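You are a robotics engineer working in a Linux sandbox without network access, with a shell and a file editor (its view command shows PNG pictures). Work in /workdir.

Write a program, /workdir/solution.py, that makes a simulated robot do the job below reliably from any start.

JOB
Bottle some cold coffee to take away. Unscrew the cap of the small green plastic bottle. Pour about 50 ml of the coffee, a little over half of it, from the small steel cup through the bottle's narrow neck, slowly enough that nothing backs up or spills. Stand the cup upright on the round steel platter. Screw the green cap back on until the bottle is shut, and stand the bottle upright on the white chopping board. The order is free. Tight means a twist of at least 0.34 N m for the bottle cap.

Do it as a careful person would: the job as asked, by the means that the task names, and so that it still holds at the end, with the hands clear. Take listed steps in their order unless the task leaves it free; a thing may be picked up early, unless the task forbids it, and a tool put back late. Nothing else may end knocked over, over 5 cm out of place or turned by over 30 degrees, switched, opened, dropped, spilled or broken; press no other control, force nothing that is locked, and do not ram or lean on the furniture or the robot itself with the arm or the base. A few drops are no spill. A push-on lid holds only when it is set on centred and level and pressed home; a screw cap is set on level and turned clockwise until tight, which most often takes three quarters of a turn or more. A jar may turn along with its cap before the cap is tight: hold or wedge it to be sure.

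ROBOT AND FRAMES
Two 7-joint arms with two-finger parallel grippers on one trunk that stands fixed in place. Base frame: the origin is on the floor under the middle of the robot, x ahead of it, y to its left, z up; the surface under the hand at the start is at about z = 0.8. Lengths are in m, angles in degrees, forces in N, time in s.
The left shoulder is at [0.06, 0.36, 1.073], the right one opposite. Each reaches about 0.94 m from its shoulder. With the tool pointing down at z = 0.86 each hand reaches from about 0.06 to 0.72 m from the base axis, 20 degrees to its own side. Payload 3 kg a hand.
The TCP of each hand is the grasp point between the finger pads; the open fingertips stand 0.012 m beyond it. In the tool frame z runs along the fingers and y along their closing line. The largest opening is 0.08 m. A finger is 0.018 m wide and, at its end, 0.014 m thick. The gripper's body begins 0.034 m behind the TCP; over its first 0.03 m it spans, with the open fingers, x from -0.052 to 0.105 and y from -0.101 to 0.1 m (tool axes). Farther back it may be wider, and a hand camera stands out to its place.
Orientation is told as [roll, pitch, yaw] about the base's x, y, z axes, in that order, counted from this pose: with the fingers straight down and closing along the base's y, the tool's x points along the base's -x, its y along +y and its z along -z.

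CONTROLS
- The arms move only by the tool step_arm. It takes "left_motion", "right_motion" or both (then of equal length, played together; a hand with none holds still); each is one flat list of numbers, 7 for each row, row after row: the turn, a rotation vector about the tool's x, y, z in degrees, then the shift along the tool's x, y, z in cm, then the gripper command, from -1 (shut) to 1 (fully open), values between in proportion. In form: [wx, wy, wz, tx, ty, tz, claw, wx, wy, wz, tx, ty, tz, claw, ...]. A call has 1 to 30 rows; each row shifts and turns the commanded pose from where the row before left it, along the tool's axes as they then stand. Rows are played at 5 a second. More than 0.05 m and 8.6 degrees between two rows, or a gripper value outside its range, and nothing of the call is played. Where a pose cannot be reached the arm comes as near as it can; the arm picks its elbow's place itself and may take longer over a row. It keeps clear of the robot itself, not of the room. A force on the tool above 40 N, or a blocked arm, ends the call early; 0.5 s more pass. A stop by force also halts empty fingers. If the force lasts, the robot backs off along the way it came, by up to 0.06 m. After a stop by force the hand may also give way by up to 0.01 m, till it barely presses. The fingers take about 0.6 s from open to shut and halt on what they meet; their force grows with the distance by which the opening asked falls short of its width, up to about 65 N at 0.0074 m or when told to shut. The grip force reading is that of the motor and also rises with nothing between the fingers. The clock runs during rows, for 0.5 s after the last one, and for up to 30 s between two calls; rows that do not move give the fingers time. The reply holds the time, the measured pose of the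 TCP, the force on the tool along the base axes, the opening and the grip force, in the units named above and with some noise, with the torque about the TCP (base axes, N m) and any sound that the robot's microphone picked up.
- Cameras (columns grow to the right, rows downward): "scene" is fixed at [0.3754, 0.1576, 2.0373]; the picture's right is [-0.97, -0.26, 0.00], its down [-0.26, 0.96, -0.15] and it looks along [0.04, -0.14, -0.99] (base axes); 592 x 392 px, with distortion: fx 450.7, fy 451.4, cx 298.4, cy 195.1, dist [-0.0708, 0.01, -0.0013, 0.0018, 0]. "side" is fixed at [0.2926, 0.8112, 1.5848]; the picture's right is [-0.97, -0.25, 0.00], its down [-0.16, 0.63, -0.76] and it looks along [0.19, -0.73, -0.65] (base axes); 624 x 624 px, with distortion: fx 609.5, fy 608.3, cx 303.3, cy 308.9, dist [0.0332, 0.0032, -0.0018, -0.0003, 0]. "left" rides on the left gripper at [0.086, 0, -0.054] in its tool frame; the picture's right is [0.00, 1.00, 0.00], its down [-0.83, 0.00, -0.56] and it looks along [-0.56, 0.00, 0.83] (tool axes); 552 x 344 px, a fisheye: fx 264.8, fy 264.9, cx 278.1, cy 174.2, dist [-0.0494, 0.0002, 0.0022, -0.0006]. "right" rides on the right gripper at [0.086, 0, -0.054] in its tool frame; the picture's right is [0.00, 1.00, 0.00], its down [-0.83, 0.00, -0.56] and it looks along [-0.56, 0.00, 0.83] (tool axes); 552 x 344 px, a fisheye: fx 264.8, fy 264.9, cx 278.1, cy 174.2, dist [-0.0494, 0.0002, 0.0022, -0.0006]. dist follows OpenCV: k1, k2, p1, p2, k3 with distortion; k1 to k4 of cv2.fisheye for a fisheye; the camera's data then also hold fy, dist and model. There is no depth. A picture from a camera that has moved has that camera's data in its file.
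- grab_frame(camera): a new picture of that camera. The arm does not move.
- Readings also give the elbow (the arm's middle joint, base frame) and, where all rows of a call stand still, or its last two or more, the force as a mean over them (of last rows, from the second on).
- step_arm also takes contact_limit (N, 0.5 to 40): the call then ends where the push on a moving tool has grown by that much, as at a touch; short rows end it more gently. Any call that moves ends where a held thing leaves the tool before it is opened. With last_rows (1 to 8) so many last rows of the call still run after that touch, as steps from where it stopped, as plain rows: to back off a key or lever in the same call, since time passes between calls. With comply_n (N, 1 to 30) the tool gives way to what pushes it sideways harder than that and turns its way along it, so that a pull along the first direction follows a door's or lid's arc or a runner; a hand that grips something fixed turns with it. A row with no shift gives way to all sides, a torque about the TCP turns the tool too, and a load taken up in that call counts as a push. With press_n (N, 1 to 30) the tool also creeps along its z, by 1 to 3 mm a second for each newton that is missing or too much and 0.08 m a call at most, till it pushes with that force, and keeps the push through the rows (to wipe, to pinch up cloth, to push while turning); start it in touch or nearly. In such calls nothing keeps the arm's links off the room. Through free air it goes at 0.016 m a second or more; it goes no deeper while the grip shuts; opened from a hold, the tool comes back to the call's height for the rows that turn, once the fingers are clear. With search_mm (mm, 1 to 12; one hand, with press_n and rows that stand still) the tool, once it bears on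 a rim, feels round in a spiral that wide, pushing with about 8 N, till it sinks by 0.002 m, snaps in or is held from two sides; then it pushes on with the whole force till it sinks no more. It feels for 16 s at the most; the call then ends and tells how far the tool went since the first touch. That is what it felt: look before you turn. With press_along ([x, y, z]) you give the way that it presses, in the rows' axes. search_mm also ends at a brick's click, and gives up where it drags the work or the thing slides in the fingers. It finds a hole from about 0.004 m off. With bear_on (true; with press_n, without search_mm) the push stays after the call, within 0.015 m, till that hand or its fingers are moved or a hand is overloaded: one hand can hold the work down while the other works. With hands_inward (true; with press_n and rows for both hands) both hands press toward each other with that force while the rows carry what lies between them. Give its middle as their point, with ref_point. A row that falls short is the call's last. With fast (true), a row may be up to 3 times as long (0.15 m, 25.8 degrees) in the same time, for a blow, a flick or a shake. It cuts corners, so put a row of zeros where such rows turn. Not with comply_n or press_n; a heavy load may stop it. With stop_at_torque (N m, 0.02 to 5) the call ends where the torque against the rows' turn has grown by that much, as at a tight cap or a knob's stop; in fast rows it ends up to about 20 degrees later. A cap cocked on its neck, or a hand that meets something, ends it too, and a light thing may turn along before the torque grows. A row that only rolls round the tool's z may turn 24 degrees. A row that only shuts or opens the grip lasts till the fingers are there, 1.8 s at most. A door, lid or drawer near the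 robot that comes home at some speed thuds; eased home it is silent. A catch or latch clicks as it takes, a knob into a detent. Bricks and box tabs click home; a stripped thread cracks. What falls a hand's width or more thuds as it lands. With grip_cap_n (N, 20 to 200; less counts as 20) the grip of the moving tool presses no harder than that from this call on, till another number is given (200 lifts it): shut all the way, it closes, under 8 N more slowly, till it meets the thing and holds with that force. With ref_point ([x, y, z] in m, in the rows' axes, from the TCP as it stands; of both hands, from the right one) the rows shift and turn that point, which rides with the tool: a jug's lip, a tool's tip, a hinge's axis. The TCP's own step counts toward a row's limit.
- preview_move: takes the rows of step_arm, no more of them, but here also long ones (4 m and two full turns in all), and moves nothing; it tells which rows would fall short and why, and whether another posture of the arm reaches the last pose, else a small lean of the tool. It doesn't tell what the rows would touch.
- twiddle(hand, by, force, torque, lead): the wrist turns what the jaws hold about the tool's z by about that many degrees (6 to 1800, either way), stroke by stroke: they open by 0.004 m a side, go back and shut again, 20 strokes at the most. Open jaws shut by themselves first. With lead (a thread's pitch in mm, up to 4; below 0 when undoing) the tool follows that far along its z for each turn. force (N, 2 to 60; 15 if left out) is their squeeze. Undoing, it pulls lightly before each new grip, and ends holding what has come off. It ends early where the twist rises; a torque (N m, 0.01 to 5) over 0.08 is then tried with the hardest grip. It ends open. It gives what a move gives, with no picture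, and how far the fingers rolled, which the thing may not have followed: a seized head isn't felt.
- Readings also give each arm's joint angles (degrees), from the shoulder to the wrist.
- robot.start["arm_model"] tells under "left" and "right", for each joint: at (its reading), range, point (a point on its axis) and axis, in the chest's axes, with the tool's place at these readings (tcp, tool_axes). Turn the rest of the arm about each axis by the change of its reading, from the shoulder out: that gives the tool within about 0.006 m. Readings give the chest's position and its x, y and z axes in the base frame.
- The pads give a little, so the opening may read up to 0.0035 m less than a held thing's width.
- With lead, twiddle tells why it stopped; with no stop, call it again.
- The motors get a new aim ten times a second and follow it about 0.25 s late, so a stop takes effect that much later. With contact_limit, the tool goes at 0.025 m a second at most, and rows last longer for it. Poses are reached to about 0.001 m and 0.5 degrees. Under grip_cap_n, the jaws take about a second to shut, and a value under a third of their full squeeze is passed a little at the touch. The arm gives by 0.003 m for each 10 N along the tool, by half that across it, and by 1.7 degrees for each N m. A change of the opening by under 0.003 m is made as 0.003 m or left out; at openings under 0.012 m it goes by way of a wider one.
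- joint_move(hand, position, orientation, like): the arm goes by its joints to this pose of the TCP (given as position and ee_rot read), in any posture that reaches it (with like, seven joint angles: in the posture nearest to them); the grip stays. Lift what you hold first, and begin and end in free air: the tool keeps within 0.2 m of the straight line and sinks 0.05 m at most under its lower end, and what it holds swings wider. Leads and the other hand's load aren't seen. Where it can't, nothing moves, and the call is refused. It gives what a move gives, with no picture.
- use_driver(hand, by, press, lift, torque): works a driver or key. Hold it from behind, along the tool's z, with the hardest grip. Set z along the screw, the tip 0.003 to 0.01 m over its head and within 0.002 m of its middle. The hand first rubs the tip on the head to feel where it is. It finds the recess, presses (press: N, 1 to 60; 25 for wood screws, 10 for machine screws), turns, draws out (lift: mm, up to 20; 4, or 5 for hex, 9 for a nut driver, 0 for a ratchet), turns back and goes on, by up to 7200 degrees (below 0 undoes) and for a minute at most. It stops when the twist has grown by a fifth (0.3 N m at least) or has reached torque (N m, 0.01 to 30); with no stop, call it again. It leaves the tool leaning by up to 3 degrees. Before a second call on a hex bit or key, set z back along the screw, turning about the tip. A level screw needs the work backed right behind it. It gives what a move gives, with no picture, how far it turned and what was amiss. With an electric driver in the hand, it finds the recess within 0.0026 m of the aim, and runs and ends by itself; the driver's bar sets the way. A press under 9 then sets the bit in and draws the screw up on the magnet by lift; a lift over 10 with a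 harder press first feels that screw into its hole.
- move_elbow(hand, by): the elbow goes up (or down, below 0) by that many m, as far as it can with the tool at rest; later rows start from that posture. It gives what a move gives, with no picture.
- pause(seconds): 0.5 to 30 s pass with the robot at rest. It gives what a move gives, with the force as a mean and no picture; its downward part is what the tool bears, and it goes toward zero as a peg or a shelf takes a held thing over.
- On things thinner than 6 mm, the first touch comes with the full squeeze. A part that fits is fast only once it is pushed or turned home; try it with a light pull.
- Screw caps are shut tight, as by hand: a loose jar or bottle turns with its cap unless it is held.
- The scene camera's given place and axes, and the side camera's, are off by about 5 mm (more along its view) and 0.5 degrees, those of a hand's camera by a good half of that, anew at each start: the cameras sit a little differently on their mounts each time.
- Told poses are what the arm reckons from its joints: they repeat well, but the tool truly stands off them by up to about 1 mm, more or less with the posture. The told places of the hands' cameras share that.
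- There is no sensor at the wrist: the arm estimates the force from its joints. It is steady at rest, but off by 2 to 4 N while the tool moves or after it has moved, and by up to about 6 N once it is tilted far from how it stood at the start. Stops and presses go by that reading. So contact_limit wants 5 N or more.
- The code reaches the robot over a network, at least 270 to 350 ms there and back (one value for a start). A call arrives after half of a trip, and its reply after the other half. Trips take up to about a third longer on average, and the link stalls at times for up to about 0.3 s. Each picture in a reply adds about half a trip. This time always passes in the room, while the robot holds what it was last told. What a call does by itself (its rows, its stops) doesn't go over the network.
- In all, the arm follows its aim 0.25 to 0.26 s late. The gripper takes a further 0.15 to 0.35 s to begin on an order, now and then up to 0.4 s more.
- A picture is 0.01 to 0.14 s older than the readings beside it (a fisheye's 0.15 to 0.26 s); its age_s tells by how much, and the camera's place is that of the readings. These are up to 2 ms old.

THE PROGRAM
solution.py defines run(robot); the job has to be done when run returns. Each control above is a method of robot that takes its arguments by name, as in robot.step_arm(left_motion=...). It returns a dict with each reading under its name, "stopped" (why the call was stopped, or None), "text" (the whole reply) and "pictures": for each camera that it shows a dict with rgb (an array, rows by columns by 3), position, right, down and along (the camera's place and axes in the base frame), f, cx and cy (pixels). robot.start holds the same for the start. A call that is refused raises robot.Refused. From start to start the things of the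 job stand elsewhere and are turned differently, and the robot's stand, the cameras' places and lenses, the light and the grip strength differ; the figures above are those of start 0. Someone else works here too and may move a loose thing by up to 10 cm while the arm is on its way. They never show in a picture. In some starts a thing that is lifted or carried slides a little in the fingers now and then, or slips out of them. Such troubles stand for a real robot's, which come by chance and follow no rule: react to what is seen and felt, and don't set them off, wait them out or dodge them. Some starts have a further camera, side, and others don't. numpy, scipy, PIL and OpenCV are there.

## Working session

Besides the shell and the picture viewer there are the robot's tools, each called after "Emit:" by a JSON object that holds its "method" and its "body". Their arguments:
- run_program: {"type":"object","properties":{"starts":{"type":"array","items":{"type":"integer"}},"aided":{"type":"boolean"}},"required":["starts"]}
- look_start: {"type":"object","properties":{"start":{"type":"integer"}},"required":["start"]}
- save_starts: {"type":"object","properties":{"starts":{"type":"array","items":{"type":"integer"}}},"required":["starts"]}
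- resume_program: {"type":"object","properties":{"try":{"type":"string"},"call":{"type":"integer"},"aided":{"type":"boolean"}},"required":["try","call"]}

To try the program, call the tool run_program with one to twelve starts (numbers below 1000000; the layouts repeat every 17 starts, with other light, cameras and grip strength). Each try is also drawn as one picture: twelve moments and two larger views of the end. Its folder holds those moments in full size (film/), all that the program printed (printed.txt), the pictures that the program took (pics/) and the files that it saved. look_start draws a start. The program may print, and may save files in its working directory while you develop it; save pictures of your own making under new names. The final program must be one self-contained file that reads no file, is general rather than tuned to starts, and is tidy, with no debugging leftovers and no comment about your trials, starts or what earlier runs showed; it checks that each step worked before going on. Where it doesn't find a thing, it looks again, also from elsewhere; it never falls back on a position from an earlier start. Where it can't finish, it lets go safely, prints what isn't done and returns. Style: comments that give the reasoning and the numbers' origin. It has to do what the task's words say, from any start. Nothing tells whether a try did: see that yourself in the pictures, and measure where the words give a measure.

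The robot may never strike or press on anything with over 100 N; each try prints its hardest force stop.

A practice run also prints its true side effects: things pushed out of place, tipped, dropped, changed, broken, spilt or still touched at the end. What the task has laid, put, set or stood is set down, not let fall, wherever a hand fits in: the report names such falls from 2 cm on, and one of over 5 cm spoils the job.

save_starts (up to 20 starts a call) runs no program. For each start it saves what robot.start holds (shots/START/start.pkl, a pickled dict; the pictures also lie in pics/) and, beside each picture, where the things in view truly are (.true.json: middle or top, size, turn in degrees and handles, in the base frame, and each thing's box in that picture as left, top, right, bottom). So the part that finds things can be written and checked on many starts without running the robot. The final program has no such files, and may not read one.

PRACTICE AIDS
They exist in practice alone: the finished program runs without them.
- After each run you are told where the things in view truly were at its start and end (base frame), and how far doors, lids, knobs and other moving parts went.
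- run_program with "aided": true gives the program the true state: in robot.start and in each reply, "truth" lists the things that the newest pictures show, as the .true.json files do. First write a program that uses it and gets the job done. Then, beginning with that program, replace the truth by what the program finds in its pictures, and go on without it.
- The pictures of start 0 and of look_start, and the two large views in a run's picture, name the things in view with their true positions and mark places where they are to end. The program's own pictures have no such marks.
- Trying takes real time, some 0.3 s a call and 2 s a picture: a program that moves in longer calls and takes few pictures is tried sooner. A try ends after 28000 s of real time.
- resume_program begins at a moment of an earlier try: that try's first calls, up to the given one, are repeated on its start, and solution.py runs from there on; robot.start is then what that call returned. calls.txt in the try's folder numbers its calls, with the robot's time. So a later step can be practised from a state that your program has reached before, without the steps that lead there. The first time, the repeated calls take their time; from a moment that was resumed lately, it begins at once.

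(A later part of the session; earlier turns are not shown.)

View /tmp/m0.png

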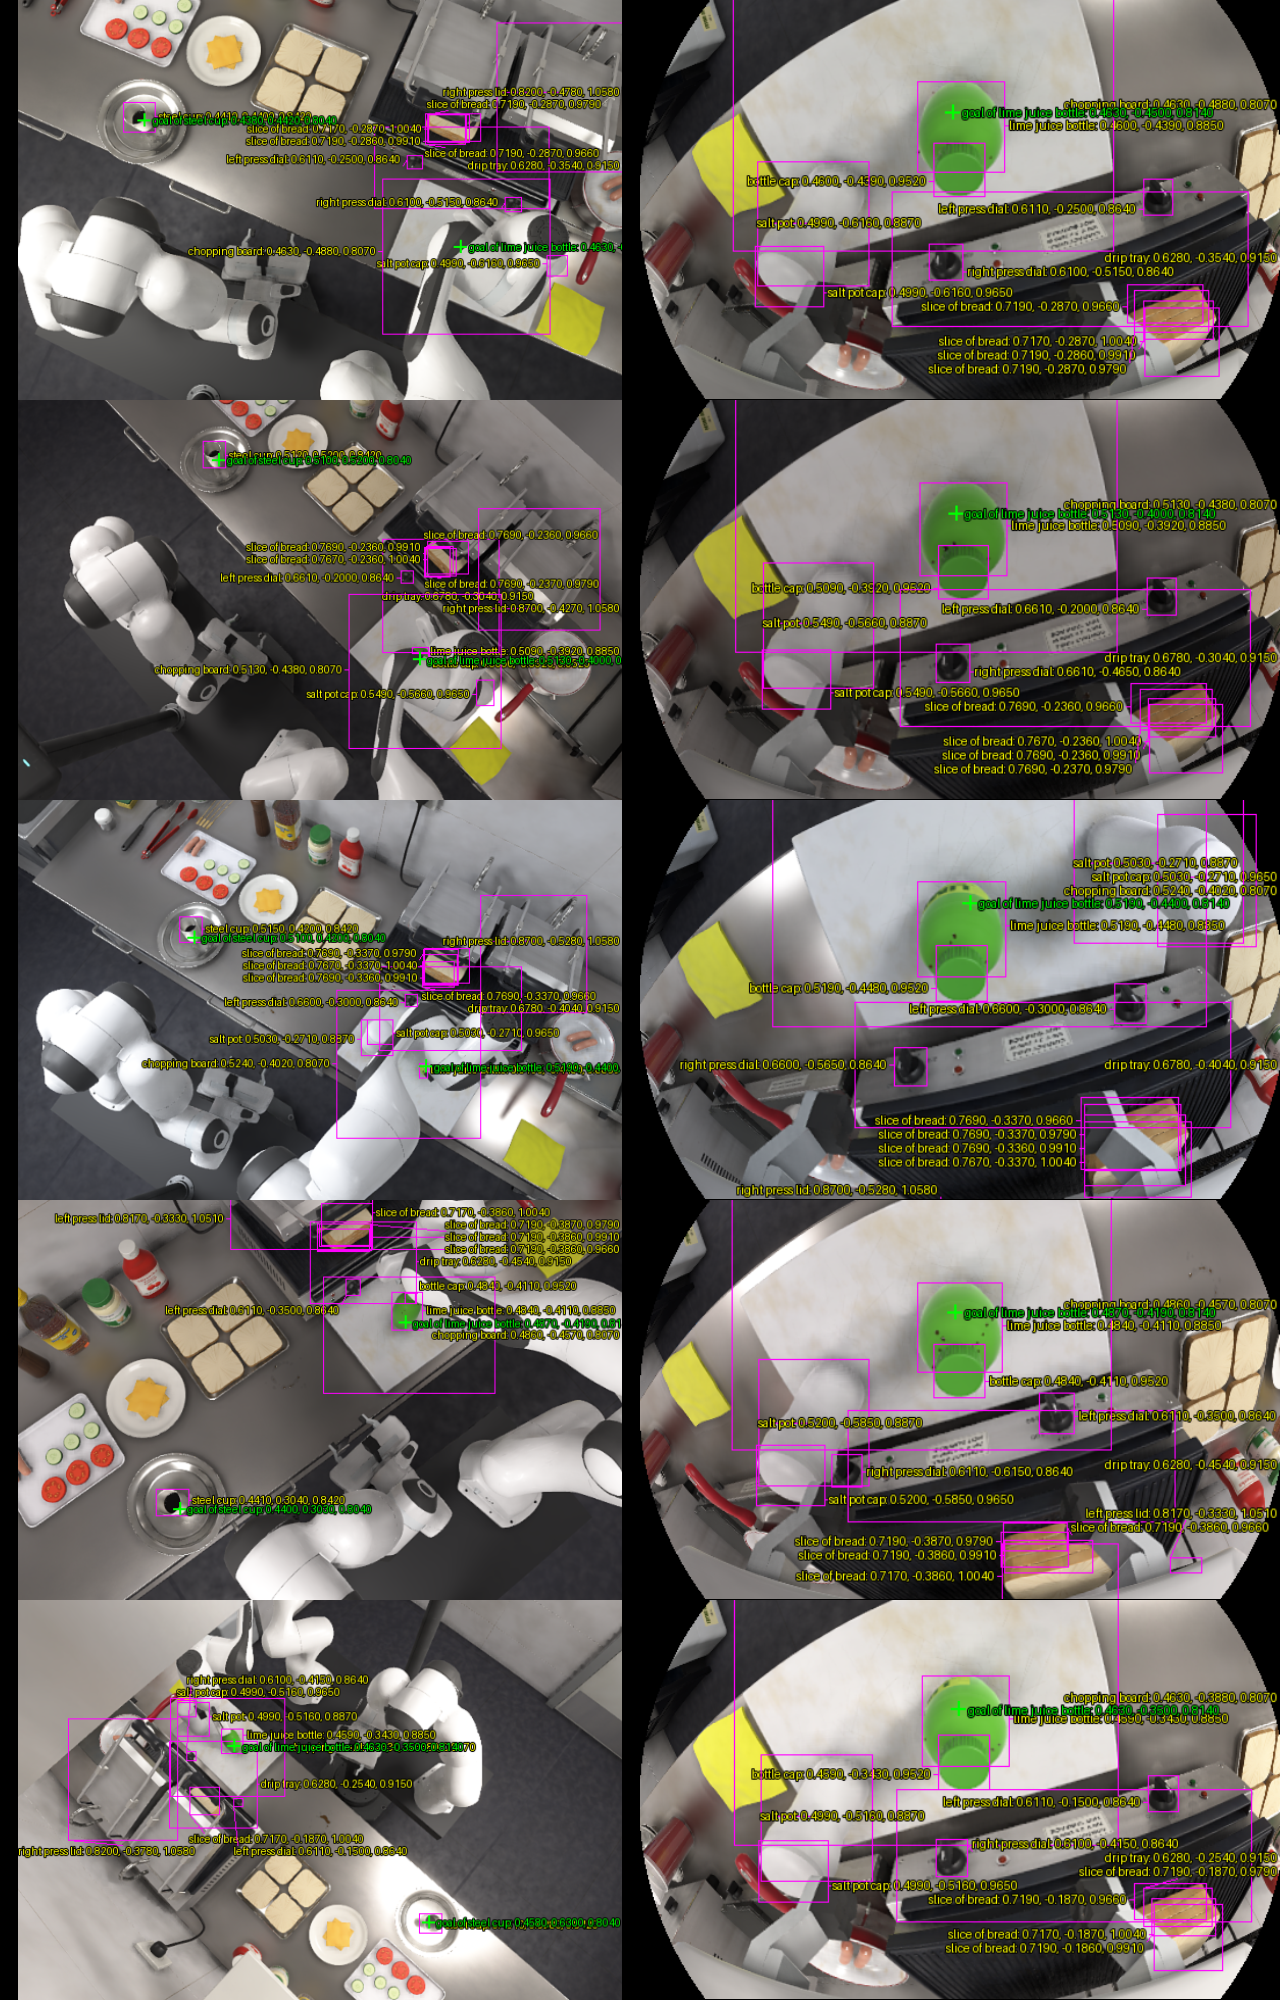

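View /workdir/runs/069_start233/film.png

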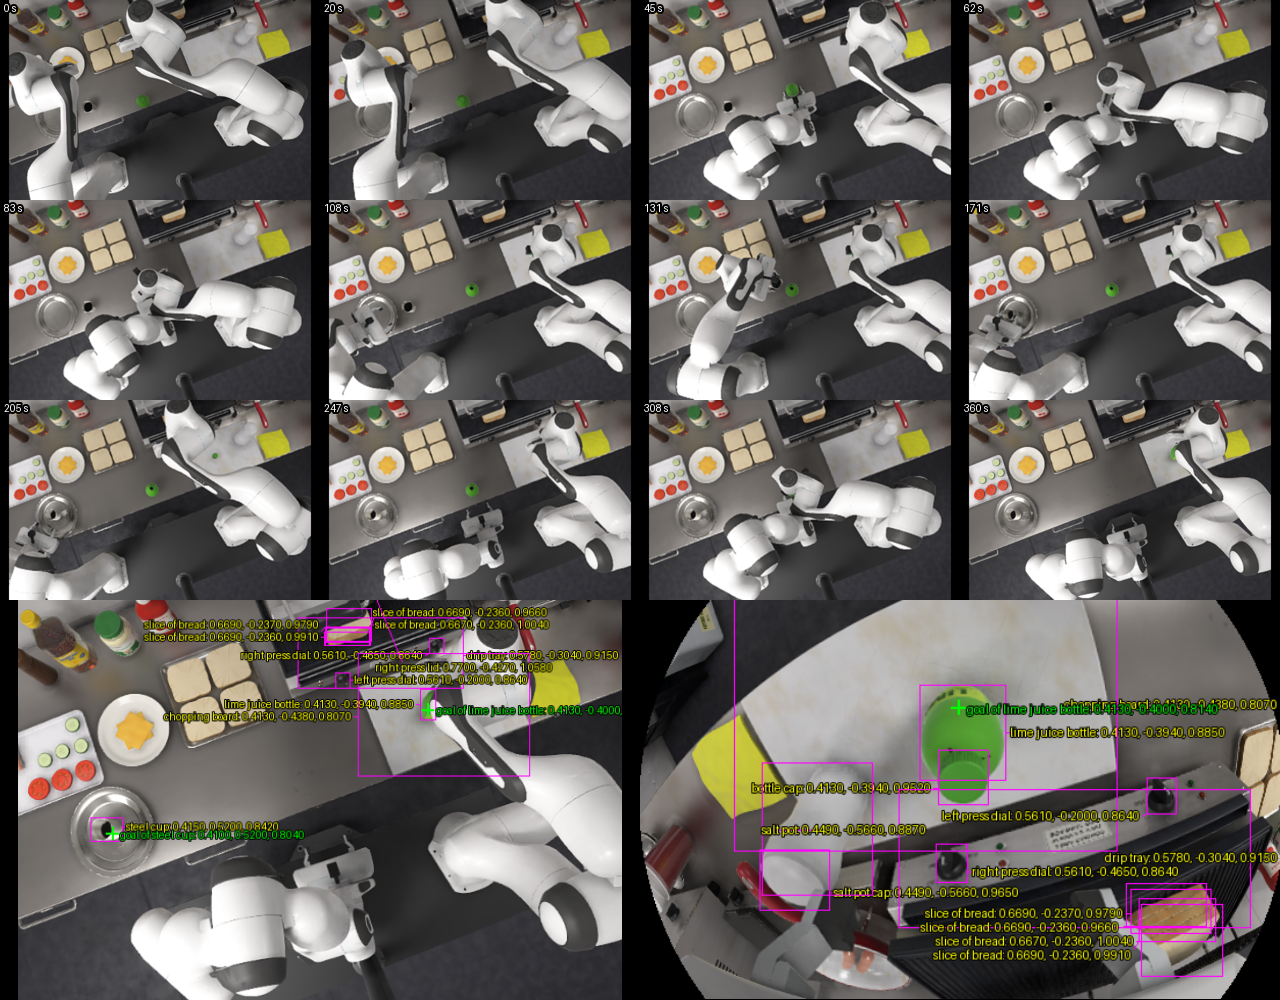

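View /workdir/runs/069_start227/film.png

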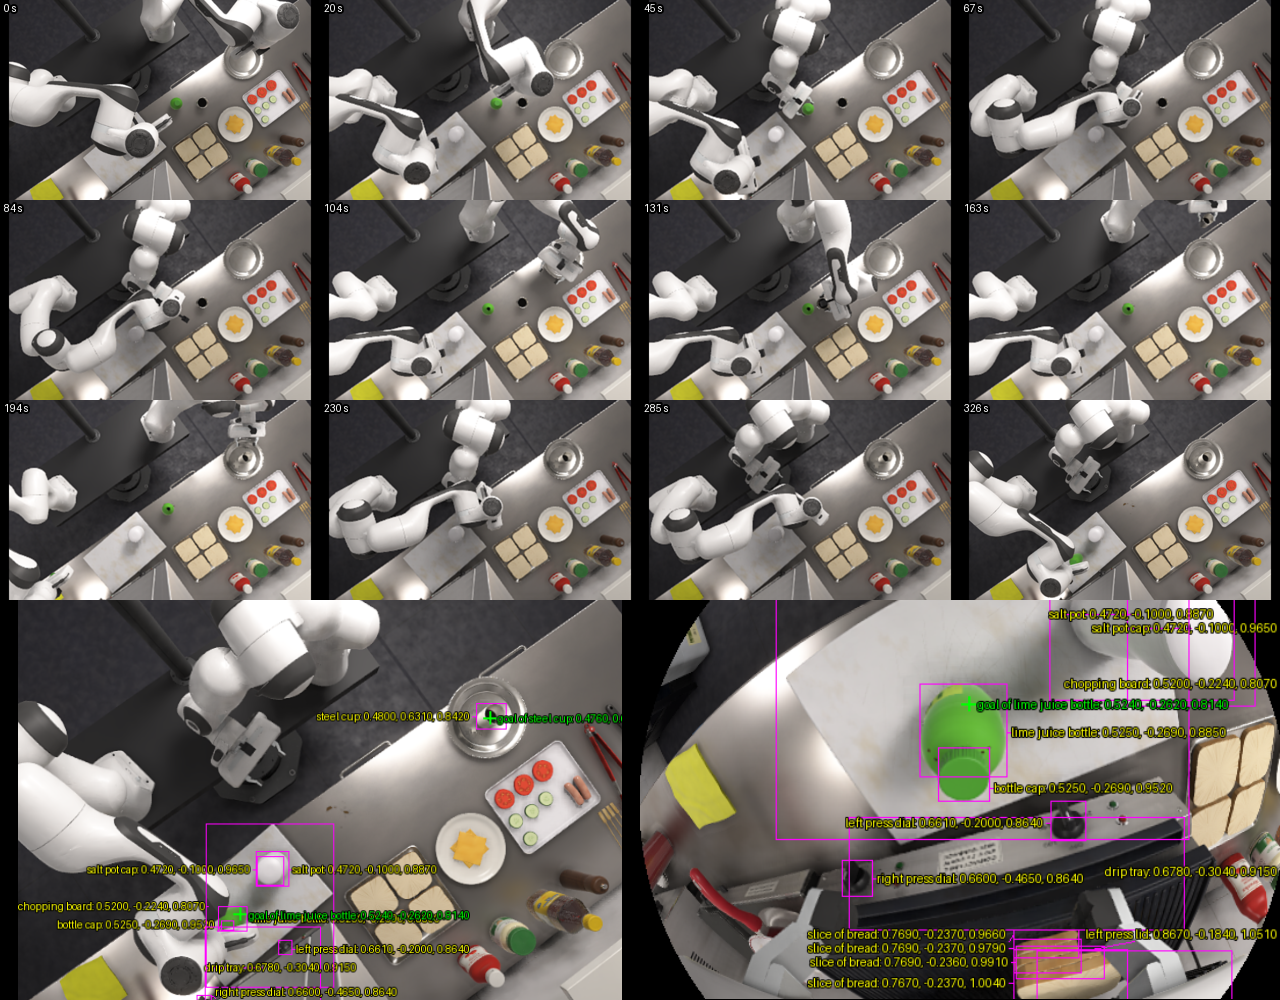

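```bash
cd /workdir; sed -n 560,1100p solution.py
```

```text
def laid_flat(view, z):
    """The pixels of the map at height z, and which of them show, and not too flatly."""
    plane = MAP + z * UP
    uv = view.project(plane)
    seen = ndimage.binary_erosion(view.shows(uv), iterations=2)
    return uv, seen & (apart(plane, view.place) < 1.8 * (view.place[2] - z))


def match(field, points, weights):
    """At each cell of the map, the mean of field times weights at points around it."""
    cells = np.round(points[:, :2] / CELL).astype(int)
    size = abs(cells).max()
    kernel = np.zeros((2 * size + 1,) * 2, complex)
    np.add.at(kernel, tuple((cells + size).T), weights / len(points))
    return sum(cv2.filter2D(np.float32(part(field)), -1, np.float32(part(kernel)),
                            borderType=cv2.BORDER_CONSTANT) for part in (np.real, np.imag))


def coloured(view, z):
    return view.read(np.ptp(view.rgb, axis=2) / (view.grey + 20), MAP + z * UP, 0) > 0.3


def find_platter(view, last_seen=None):
    """The middle of the platter's floor, or None: circles within circles, and unlike
    the plate of cheese no colour inside."""
    # Squaring a slope keeps its line and drops its sign: steel shines light or dark.
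    by_row, by_column = np.gradient(view.light)
    slope = by_column + 1j * by_row
    slope -= ndimage.gaussian_filter(slope, 3)    # glare is round too, but smooth
    blur = view.focal[0] * CELL / (view.place[2] - COUNTER)
    grain = np.sqrt(ndimage.gaussian_filter(slope ** 2, blur)
                    / (ndimage.gaussian_filter(abs(slope) ** 2, blur) + 0.005 ** 2))
    roundness = shown = 0
    for inner, outer, z in PLATTER_BANDS:
        uv, seen = laid_flat(view, z)
        line = sample(grain, uv)
        by_x, by_y = (d[..., 0] * line.real + d[..., 1] * line.imag
                      for d in np.gradient(uv, axis=(0, 1)))
        lines = abs(line) ** 2 * np.exp(2j * np.arctan2(by_y, by_x)) * seen
        rings = np.vstack([r * RING for r in np.linspace(inner, outer, 5)])
        roundness += match(lines, rings, np.exp(2j * np.arctan2(rings[:, 1], rings[:, 0])))
        shown += match(seen, rings, 1.0)
    floor = np.vstack([r * RING for r in (0.015, 0.03, 0.045)])
    # At first sight, a hidden middle might be the cheese.
    doubt = coloured(view, PLATTER_FLOOR) | (~seen & (last_seen is None))
    score = (roundness / (shown + 0.8) - match(doubt, floor, 1.0)).ravel() * within_shove(last_seen)
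    # The platter scores over 0.5 even when half hidden; other things stay under 0.4.
    return SPOTS[score.argmax()] + PLATTER_FLOOR * UP if score.max() > 0.43 else None


def find_board(views):
    """The middle of the board's top and its axes, or None: an oblong of the board's
    size that is lighter than the counter in each view, as glare is not."""
    edges, white, shown = 0, True, False
    for view in views:
        uv, seen = laid_flat(view, BOARD_TOP)
        light = sample(view.light, uv)
        by_x, by_y = np.gradient(light)
        slope = (by_x + 1j * by_y) * seen
        edges += ndimage.gaussian_filter(slope / np.hypot(abs(slope), 0.04), 0.8) / len(views)
        # Of what is not near black, the darkest third is counter.
        counter = np.percentile(light[seen & (light > np.log(90))], 35)
        white &= ~seen | (light > counter + 0.15) & ~coloured(view, BOARD_TOP)
        shown |= seen
    white &= shown
    run = np.linspace(-1, 1, 80)
    sides = np.vstack([np.c_[0 * run + s, run] for s in (-1, 1)]
                      + [np.c_[run, 0 * run + s] for s in (-1, 1)]) * BOARD_HALF
    inward = np.repeat([1, -1, 1j, -1j], len(run))
    face = np.mgrid[-1:1:30j, -1:1:40j].reshape(2, -1).T * BOARD_HALF

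    def score(yaw):
        axes = turn(yaw * UP)[:2, :2]
        return (match(edges, sides @ axes.T, inward * np.exp(1j * np.radians(yaw)))
                + match(white, face @ axes.T, 1.0)).ravel()

    yaws = np.arange(-90, 90, 3.0)
    scores = np.array([score(yaw) for yaw in yaws])
    yaw, spot = np.unravel_index(scores.argmax(), scores.shape)
    return (SPOTS[spot] + BOARD_TOP * UP, turn(yaws[yaw] * UP)) if scores.max() > 1.05 else None


def find_pot(views, board):
    """The foot of the salt pot on the board, or None. It is white on white, so any
    edge counts that runs along its outline."""
    middle, axes = board
    spots = SPOTS[(abs((SPOTS - middle) @ axes)[:, :2] < BOARD_HALF).all(1)] + BOARD_TOP * UP
    score = np.zeros(len(spots))
    for view in views:
        edge = falling(view.light, 2.0)
        # The outline changes little from one spot to the next; one serves a 4 cm square.
        squares = np.round(spots[:, :2] / 0.04) @ [1, 1000]
        for square in np.unique(squares):
            here = spots[squares == square]
            points, along, outward = (part[::3] for part in outline(POT, view.place - here.mean(0)))
            n = view.normals(points + here.mean(0), along, outward)[1]
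            uv = view.project(here[:, None] + points)
            across = abs(edge(uv, n)) - abs(edge(uv, n[:, ::-1] * [1, -1]))
            score[squares == square] += (np.clip(across / 0.08, -1, 1) * view.shows(uv)).mean(1)
    return spots[score.argmax()] if score.max() > 0.4 * len(views) else None


def fit_mouth(view, guess):
    """The middle of the open neck's top from the edge of its dark bore, or None."""
    # Seen from straight above, the bore's wall shines; so its lower edge counts too.
    lower = BORE_RADIUS * RING - BORE_LENGTH * UP
    sight = view.place - guess - lower
    through = apart(lower + sight * BORE_LENGTH / sight[:, 2:], UP) < BORE_RADIUS - 0.0005
    bore = np.vstack([BORE_RADIUS * RING, lower[through]])
    bore = bore[view.shows(view.project(guess + bore * [1.2, 1.2, 1]))]
    if len(bore) < len(RING) / 3:
        return None
    darker = falling(view.light, 1.5)
    inward, along = unit(bore * [-1, -1, 0]), unit(np.cross(UP, bore))
    near = guess + np.mgrid[-10:11, -10:11, 0:1].reshape(3, -1).T * 0.0005
    n = view.normals(guess + bore, along, inward)[1]
    contrast = np.minimum(darker(view.project(near[:, None] + bore), n), 0.5).mean(1)

    def edges(x, reach):
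        yield view, lambda y: y + bore, snap(view, x + bore, along, inward, darker, reach, 0.1)

    x, (share,) = fit_edges(edges, near[contrast.argmax()], [0.003, 0.003, 0.0003], (3, 3))
    # Half or more of a true bore's edge is clear; a cap's ribs mimic a quarter.
    return x if share > 0.37 else None


def fit_held_cap(view, foot):
    """The foot and axes of the cap in the tool's frame, or None; foot is where it was."""
    def pose(x):
        return view.from_tool(x[:3]), view.tool_axes @ turn([0, x[3], 0]) @ FINGERS_DOWN

    x, share = fit_green(view, CAP, pose, [*foot, 0], [0.003, 0.0005, 0.003, 3])
    return (x[:3], view.tool_axes.T @ pose(x)[1]) if share > 0.6 else None


# ---------------------------------------------------------------------- arms
ROW_TIME, MOST_ROWS = 0.2, 30
WIDEST = 0.08


class Unfinished(Exception):
    """A step could not be done."""


def glide(start, goal, speed, spin):
    """Poses, one a row, from start to goal at up to speed m/s and spin degrees/s.
    They gather and lose speed over three rows, so that coffee doesn't slop."""
    (place, axes), shift = start, goal[0] - start[0]
    vector = turn_vector(axes.T @ goal[1])
    seconds = max(np.linalg.norm(shift) / speed, np.linalg.norm(vector) / spin)
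    rows = np.arange(int(np.ceil(seconds / ROW_TIME)) + (2 if seconds > 0.1 else 1))
    pace = np.minimum(np.minimum(rows, rows[::-1]) + 1, 3)
    return [(place + s * shift, axes @ turn(s * vector)) for s in np.cumsum(pace) / pace.sum()]


class Arm:
    """One arm with its hand and camera. Both arms share the newest readings."""

    def __init__(self, robot, readings, hand):
        self.robot, self.readings, self.hand = robot, readings, hand
        self.claw, self.mount = 1.0, CAMERA_PLACE
        model = readings["arm_model"][hand]
        chest, chest_axes = np.array(readings["chest position"]), np.array(readings["chest axes"])
        self.rest = np.array(model["at"])
        self.lowest, self.highest = np.array(model["range"]).T
        self.pivots = chest + np.array(model["point"]) @ chest_axes
        self.shafts = unit(np.array(model["axis"]) @ chest_axes)
        self.rest_pose = (chest + np.array(model["tcp"]) @ chest_axes,
                          (np.array(model["tool_axes"]) @ chest_axes).T)

    def reading(self, name):
        return np.array(self.readings[f"{self.hand}_{name}"])

    @property
    def place(self):
        return self.reading("position")

    @property
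    def axes(self):
        turned = Rotation.from_euler("xyz", self.reading("ee_rot"), degrees=True)
        return turned.as_matrix() @ FINGERS_DOWN

    @property
    def joints(self):
        return self.reading("joint angles")

    @property
    def gap(self):
        return float(self.reading("finger_gap"))

    @property
    def twist(self):
        """The torque on the tool about the upright."""
        return self.reading("wrist_torque")[2]

    @property
    def yaw(self):
        """The yaw of a hand that points down, on the turn that the wrist is wound to."""
        about = self.bearing(self.place) - self.joints[6]
        return about + (heading_of(-self.axes[:, 0]) - about + 180) % 360 - 180

    def holds(self, width):
        """Whether the fingers press on a thing this wide; the pads give by 3.5 mm."""
        return self.reading("gripper_force") > 10 and -0.005 < self.gap - width < 0.003

    def bearing(self, place):
        """The heading from the shoulder to a place."""
        return heading_of(place - self.pivots[0])

    def forward(self, joints):
        """The tool's pose at these joint angles, and each joint's pivot and shaft."""
        shift, spin, pivots, shafts = np.zeros(3), np.eye(3), [], []
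        for pivot, shaft, angle in zip(self.pivots, self.shafts, joints - self.rest):
            pivots.append(spin @ pivot + shift)
            shafts.append(spin @ shaft)
            step = turn(shaft * angle)
            shift, spin = shift + spin @ (pivot - step @ pivot), spin @ step
        place, axes = self.rest_pose
        return spin @ place + shift, spin @ axes, np.array(pivots), np.array(shafts)

    def posture(self, place, axes, joints):
        """Joint angles near the given ones for a pose, and their least distance in
        degrees from a joint's limit; that is below nought if the pose is out of reach."""
        joints = np.array(joints, float)
        middle, half = (self.highest + self.lowest) / 2, (self.highest - self.lowest) / 2
        # Damped least squares; the spare joint first backs away from the limits.
        for shyness in [0.3] * 25 + [0.0] * 5:
            at, turned, pivots, shafts = self.forward(joints)
            miss = np.r_[place - at, 0.3 * np.radians(turn_vector(axes @ turned.T))]
            slope = np.vstack([np.cross(shafts, at - pivots).T, 0.3 * shafts.T])
            inverse = slope.T @ np.linalg.inv(slope @ slope.T + 1e-4 * np.eye(6))
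            away = -shyness * ((joints - middle) / half) ** 7
            step = inverse @ (miss - slope @ away) + away
            step *= 0.3 / max(abs(step).max(), 0.3)
            joints = np.clip(joints + np.degrees(step), self.lowest, self.highest)
        room = (half - abs(joints - middle)).min()
        return joints, room if np.linalg.norm(miss) < 0.002 else -10.0

    def call(self, control, **arguments):
        reply = getattr(self.robot, control)(**arguments)
        self.readings.update(reply)
        return reply

    def rows(self, poses):
        """The flat rows of step_arm that lead from here through these poses."""
        numbers = []
        for (p, a), (q, b) in zip([(self.place, self.axes)] + poses, poses):
            numbers += [*turn_vector(a.T @ b), *(100 * a.T @ (q - p)), self.claw]
        return np.round(numbers, 5).tolist()

    def follow(self, poses, **options):
        """Go through the poses. Returns why the arm stopped short, or None."""
        for first in range(0, len(poses), MOST_ROWS):
            motion = {self.hand + "_motion": self.rows(poses[first:first + MOST_ROWS])}
            stopped = self.call("step_arm", **motion, **options)["stopped"]
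            if stopped:
                return stopped
        return None

    def check(self, stopped):
        if stopped:
            raise Unfinished(f"the {self.hand} arm stopped: {stopped}")

    def way_to(self, place, axes=None, speed=0.22, spin=38):
        goal = (np.asarray(place, float), self.axes if axes is None else axes)
        return glide((self.place, self.axes), goal, speed, spin)

    def move(self, place, axes=None, **pace):
        """Go straight to a pose through what should be free air."""
        self.check(self.follow(self.way_to(place, axes, **pace)))
        if np.linalg.norm(self.place - place) > 0.006:
            raise Unfinished(f"the {self.hand} arm fell short")

    def roll_to(self, yaw):
        """Roll the hand about its own axis, which may go three times as fast."""
        angle = self.yaw - yaw
        if abs(angle) > 25:
            angles = np.linspace(0, angle, int(abs(angle) / 22) + 2)[1:]
            self.check(self.follow([(self.place, self.axes @ turn([0, 0, a])) for a in angles]))

    def feel(self, place, axes=None, limit=6):
        """Creep toward a pose. Returns whether a touch of limit N ended the way."""
        return bool(self.follow(self.way_to(place, axes, speed=0.016), contact_limit=limit))

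    def swing(self, place, axes, like):
        """Go to a pose by the joints, into a posture like the given one."""
        angles = Rotation.from_matrix(axes @ FINGERS_DOWN).as_euler("xyz", degrees=True)
        reply = self.call("joint_move", hand=self.hand, position=[float(x) for x in place],
                          orientation=angles.tolist(),
                          like=self.posture(place, axes, like)[0].tolist())
        self.check(reply["stopped"])

    def shut(self, force):
        self.claw = -1.0
        self.follow([(self.place, self.axes)], grip_cap_n=force)

    def open(self, gap=WIDEST):
        claw, self.claw = self.claw, 2 * gap / WIDEST - 1
        if claw != self.claw:
            self.follow([(self.place, self.axes)])

    def view(self, picture):
        return View(picture, self.place, self.axes, self.gap, self.mount)

    def look(self):
        """A new picture. The pause lets the arm settle, since pictures come late."""
        self.call("pause", seconds=0.5)
        return self.view(self.call("grab_frame", camera=self.hand)["pictures"][self.hand])


def move_both(arms, poses):
    """Both arms go straight to their poses in the same rows."""
    ways = [arm.way_to(*pose) for arm, pose in zip(arms, poses)]
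    count = max(map(len, ways))
    ways = [way + way[-1:] * (count - len(way)) for way in ways]
    for first in range(0, count, MOST_ROWS):
        motions = {arm.hand + "_motion": arm.rows(way[first:first + MOST_ROWS])
                   for arm, way in zip(arms, ways)}
        stopped = arms[0].call("step_arm", **motions)["stopped"]
        if stopped:
            raise Unfinished(f"the arms stopped: {stopped}")


# ------------------------------------------------------------------- the job
Grip = namedtuple("Grip", "height short dip width force posture headings")
# The left hand takes things from the side: this high above the foot, this far short
# of the axis (the palm is near), at one of these headings from the shoulder's bearing,
# best first. It holds the bottle from the robot's side and the cup from the left.
BOTTLE_GRIP = Grip(0.053, 0.004, 6, 2 * BOTTLE_RADIUS, 45, (30, 15, 10, 140, -110, 60, -15),
                   (50, 58, 42, 66, 74, 34, 82, 90, 98, 106, 114))
CUP_GRIP = Grip(0.055, 0.006, 20, 0.056, 40, (10, 15, 0, 140, 90, 65, 20),
                (-65, -57, -73, -49, -81, -41, -89, -33, -97, -105))
FROM_ABOVE = (0, 0, 0, 125, 0, 55, 0)     # a posture with the fingers down
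OVERHEAD = 1.05                           # a sideways hand this high clears the bottle
NEAREST = 0.17                            # the trunk lets it come back as far as this x
OVER_POT = 0.175                          # a thing this far above the board clears the pot
# Both hands look down from x = 0.42, z = 1.22 (clear of the press's lid) at these y.
LOOKOUTS = [(0.5, -0.42), (0.25, -0.17), (0.1, -0.32), (0.38, -0.55), (0.65, -0.1)]

CAP_GRIP = 0.013          # the TCP above the cap's foot; the fingertips end just short of it
CAP_FORCE, CAP_CLEAR = 60, 0.045    # the grip on it, and an opening that leaves it free
PITCH, THREAD = 0.003, 270  # the cap rises this much in a turn, for so many degrees
TIGHT = 0.41              # N m: the 0.34 asked for, and a fifth on top
CROSSWISE = 70            # the right hand's yaw that turns its camera from the left arm
STROKE = 180              # degrees; the wrist has 325, and the elbow's drift uses some

CARRY_SPEED, CARRY_SPIN = 0.12, 22    # per second; at this pace the coffee hardly sways
PORTION = 50              # ml
# Coffee starts to run at 0.5 mm above the lip and is left 2.5 mm above it when the cup
# tips at 5 degrees/s, which gives 11 ml/s.
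FIRST_HEAD, RUNNING_HEAD = 0.0005, 0.0025
# The sheet is wider than the bore at the lip but has drawn together 12 mm lower. There
# it has flown 2.3 mm forward; the first and last drops cling, and fall 2.5 mm behind.
FALL, THROW, DRIP = 0.012, 0.0023, -0.0025
# On the way there the lip stops this far short of the mouth and this far above it, tipped
# this many degrees less than would pour; it gets there at this share of the carrying pace.
POURING_STAGES = [(0.045, 0.04, 25, 1.0), (0.02, 0.025, 12, 1.0), (0.002, 0.02, 6, 0.3)]

TRIES = 3


def lookout(y):
    return np.array([0.42, y, 1.22]), downward(0, 14)


def tilt_that_leaves(volume, head):
    """The cup's tilt at which it holds this much with the coffee head above the lip."""
    tilts = np.arange(88.0, 10.0, -1.0)
    surfaces = head - CUP_BORE * np.sin(np.radians(tilts))
    held = [Cup(np.zeros(3), turn([0, tilt, 0]), surface).volume()
            for tilt, surface in zip(tilts, surfaces)]
    return np.interp(volume, held, tilts)


def pouring_lip(mouth, heading, tilt, throw):
    """Where the lip has to be for coffee that flies this far forward. It goes higher
    than usual where the cup's wall would come within 4 mm of the neck."""
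    slope = np.radians(tilt) + CUP_TAPER
    clear = ((NECK_RADIUS - throw) * np.cos(slope) + 0.004) / np.sin(slope)
    return mouth - throw * level(heading) + max(FALL, clear) * UP


def hand_room(place, heading, others):
    """The least room between a sideways hand that comes up to place and other things,
    none of which is wider than the salt pot."""
    ahead, aside = (others - place) @ level(heading), abs((others - place) @ level(heading + 90))
    # Body and fingers are oblongs: from 0.35 m behind to front, and half wide.
    gaps = [np.hypot(ahead - np.clip(ahead, -0.35, front), np.maximum(aside - half, 0))
            for front, half in ((-0.038, 0.101), (0.01, 0.065))]
    return np.min(gaps, initial=1) - POT_RADIUS


def grip_pose(foot, heading, grip):
    axes = sideways(heading, grip.dip)
    return at_height(foot, COUNTER + grip.height) - grip.short * axes[:, 2], axes


class Job:
    """What is known of the things, and the steps. A step that fails can be begun anew."""

    def __init__(self, robot):
        readings = dict(robot.start)
        self.arms = [Arm(robot, readings, hand) for hand in ("left", "right")]
        self.left, self.right = self.arms
        self.posture = FROM_ABOVE                  # the left arm's
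        self.bottle = self.cup = self.platter = self.board = self.pot = None
        self.capped, self.screwed = True, 0.0      # degrees that the cap is turned on again
        self.cup_in_hand = None                    # its rim in the tool's frame, and the dip
        self.coffee = self.coffee_at_first = None  # ml in the cup

    @property
    def has_cap(self):
        """Whether the right hand holds the loose cap."""
        return not self.capped and self.right.holds(2 * CAP_RADIUS)

    # ........................................................... looking
    def find_bottle(self, view, last_seen, floor=COUNTER):
        return find_green(view, SHUT_BOTTLE if self.capped else OPEN_BOTTLE, floor, last_seen)

    def ground(self, place):
        """The point of the board or the counter that lies under a place."""
        middle, axes = self.board
        on_board = (abs((place - middle) @ axes)[:2] < BOARD_HALF).all()
        return at_height(place, BOARD_TOP if on_board else COUNTER)

    def notice(self, view, anywhere=False):
        """Bring the feet of bottle and cup up to date. Returns those that showed."""
        cup = None if self.cup_in_hand else find_cup(view, None if anywhere else self.cup)
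        feet = {"bottle": self.find_bottle(view, None if anywhere else self.bottle),
                "cup": cup}
        feet = {name: foot for name, foot in feet.items() if foot is not None}
        self.bottle, self.cup = feet.get("bottle", self.bottle), feet.get("cup", self.cup)
        return feet

    def notice_board(self, views):
        """Bring board and salt pot up to date, which takes two views. Returns whether it did."""
        board = len(views) >= 2 and find_board(views)
        if board:
            self.board, self.pot = board, find_pot(views, board)
        return bool(board)

    def others(self, *names):
        """The feet of the tall things besides these."""
        feet = [getattr(self, name) for name in ("bottle", "cup", "pot") if name not in names]
        return np.reshape([foot for foot in feet if foot is not None], (-1, 3))

    def survey(self):
        mounts, views = {arm: [] for arm in self.arms}, []
        for ys in LOOKOUTS:
            move_both(self.arms, [lookout(y) for y in ys])
            for arm in self.arms[::-1]:
                view = arm.look()
                mount = find_mount(view)
                if mount is not None:
                    mounts[arm].append(mount)
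                    arm.mount = np.mean(mounts[arm], axis=0)
                self.notice(view, anywhere=True)
                if arm is self.right:
                    views.append(view)
                elif self.platter is None:
                    self.platter = find_platter(view)
            if self.board is None:
                self.notice_board(views)
            missing = [name for name in ("bottle", "cup", "platter", "board")
                       if getattr(self, name) is None]
            missing += [f"{arm.hand} fingers" for arm in self.arms if not mounts[arm]]
            if not missing:
                return
        raise Unfinished("no sight of the " + ", ".join(missing))

    def search(self, name):
        """Look for the bottle or the cup from above with the empty left hand."""
        y = getattr(self, name)[1]
        for aside in (0.05, 0.2, -0.05):
            self.bring_left(*lookout(max(y + aside, 0.0)), FROM_ABOVE)
            if name in self.notice(self.left.look(), anywhere=True):
                return
        raise Unfinished(f"no sight of the {name}")

    def survey_board(self):
        views = []
        self.right.move(at_height(self.right.place, 1.15))
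        for _, y in LOOKOUTS:
            self.right.move(*lookout(y))
            views.append(self.look_from_right())
            if self.notice_board(views):
                return
        raise Unfinished("no sight of the board")

    # ..................................................... the left hand
    def bring_left(self, place, axes, posture):
        """Go up clear of everything, then to a pose overhead in the given posture."""
        left = self.left
        if left.place[2] < OVERHEAD - 0.01:
            left.move(at_height(left.place, OVERHEAD))
        if posture != self.posture:
            try:
                left.swing(place, axes, posture)
            except left.robot.Refused:
                # Farther from the trunk and the other arm there is more room for it.
                left.swing(place + [0.1, 0.1, 0.05], axes, posture)
            self.posture = posture
        if np.linalg.norm(left.place - place) > 0.003:
            left.move(place, axes)

    def easiest(self, grip, place, poses_at, others):
        """The heading at which the poses leave most room to the joints' limits (15
        degrees are plenty) and to other things (25 mm are)."""
        def ease(heading):
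            room = min(self.left.posture(*pose, grip.posture)[1] for pose in poses_at(heading))
            return min(room / 15, hand_room(place, heading, others) / 0.025)

        eases = {}
        for heading in self.left.bearing(place) + np.array(grip.headings):
            eases[heading] = ease(heading)
            if eases[heading] >= 1:
                break
        return max(eases, key=eases.get)

    def take_sideways(self, name, grip):
        """Close the left hand on the bottle or the cup. It comes in by stages and looks
        at each, since either may have been moved meanwhile."""
        left = self.left

        def stages(heading):
            goal, axes = grip_pose(getattr(self, name), heading, grip)
            back = min(0.15, goal[0] - NEAREST)
            return [(at_height(goal - back * axes[:, 2], OVERHEAD), axes),
                    (goal - 0.1 * axes[:, 2] + 0.06 * UP, axes),
                    (goal - 0.05 * axes[:, 2] + 0.005 * UP, axes), (goal, axes)]

        for _ in range(6):
            planned = self.bottle, self.cup
            heading = self.easiest(grip, getattr(self, name), lambda h: stages(h)[::3],
                                   self.others(name))
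            self.bring_left(*stages(heading)[0], grip.posture)
            for stage, speed in ((1, 0.2), (2, 0.12), (3, 0.07)):
                seen = name in self.notice(left.look())
                if not seen or apart([self.bottle, self.cup], planned).max() > 0.025:
                    break
```

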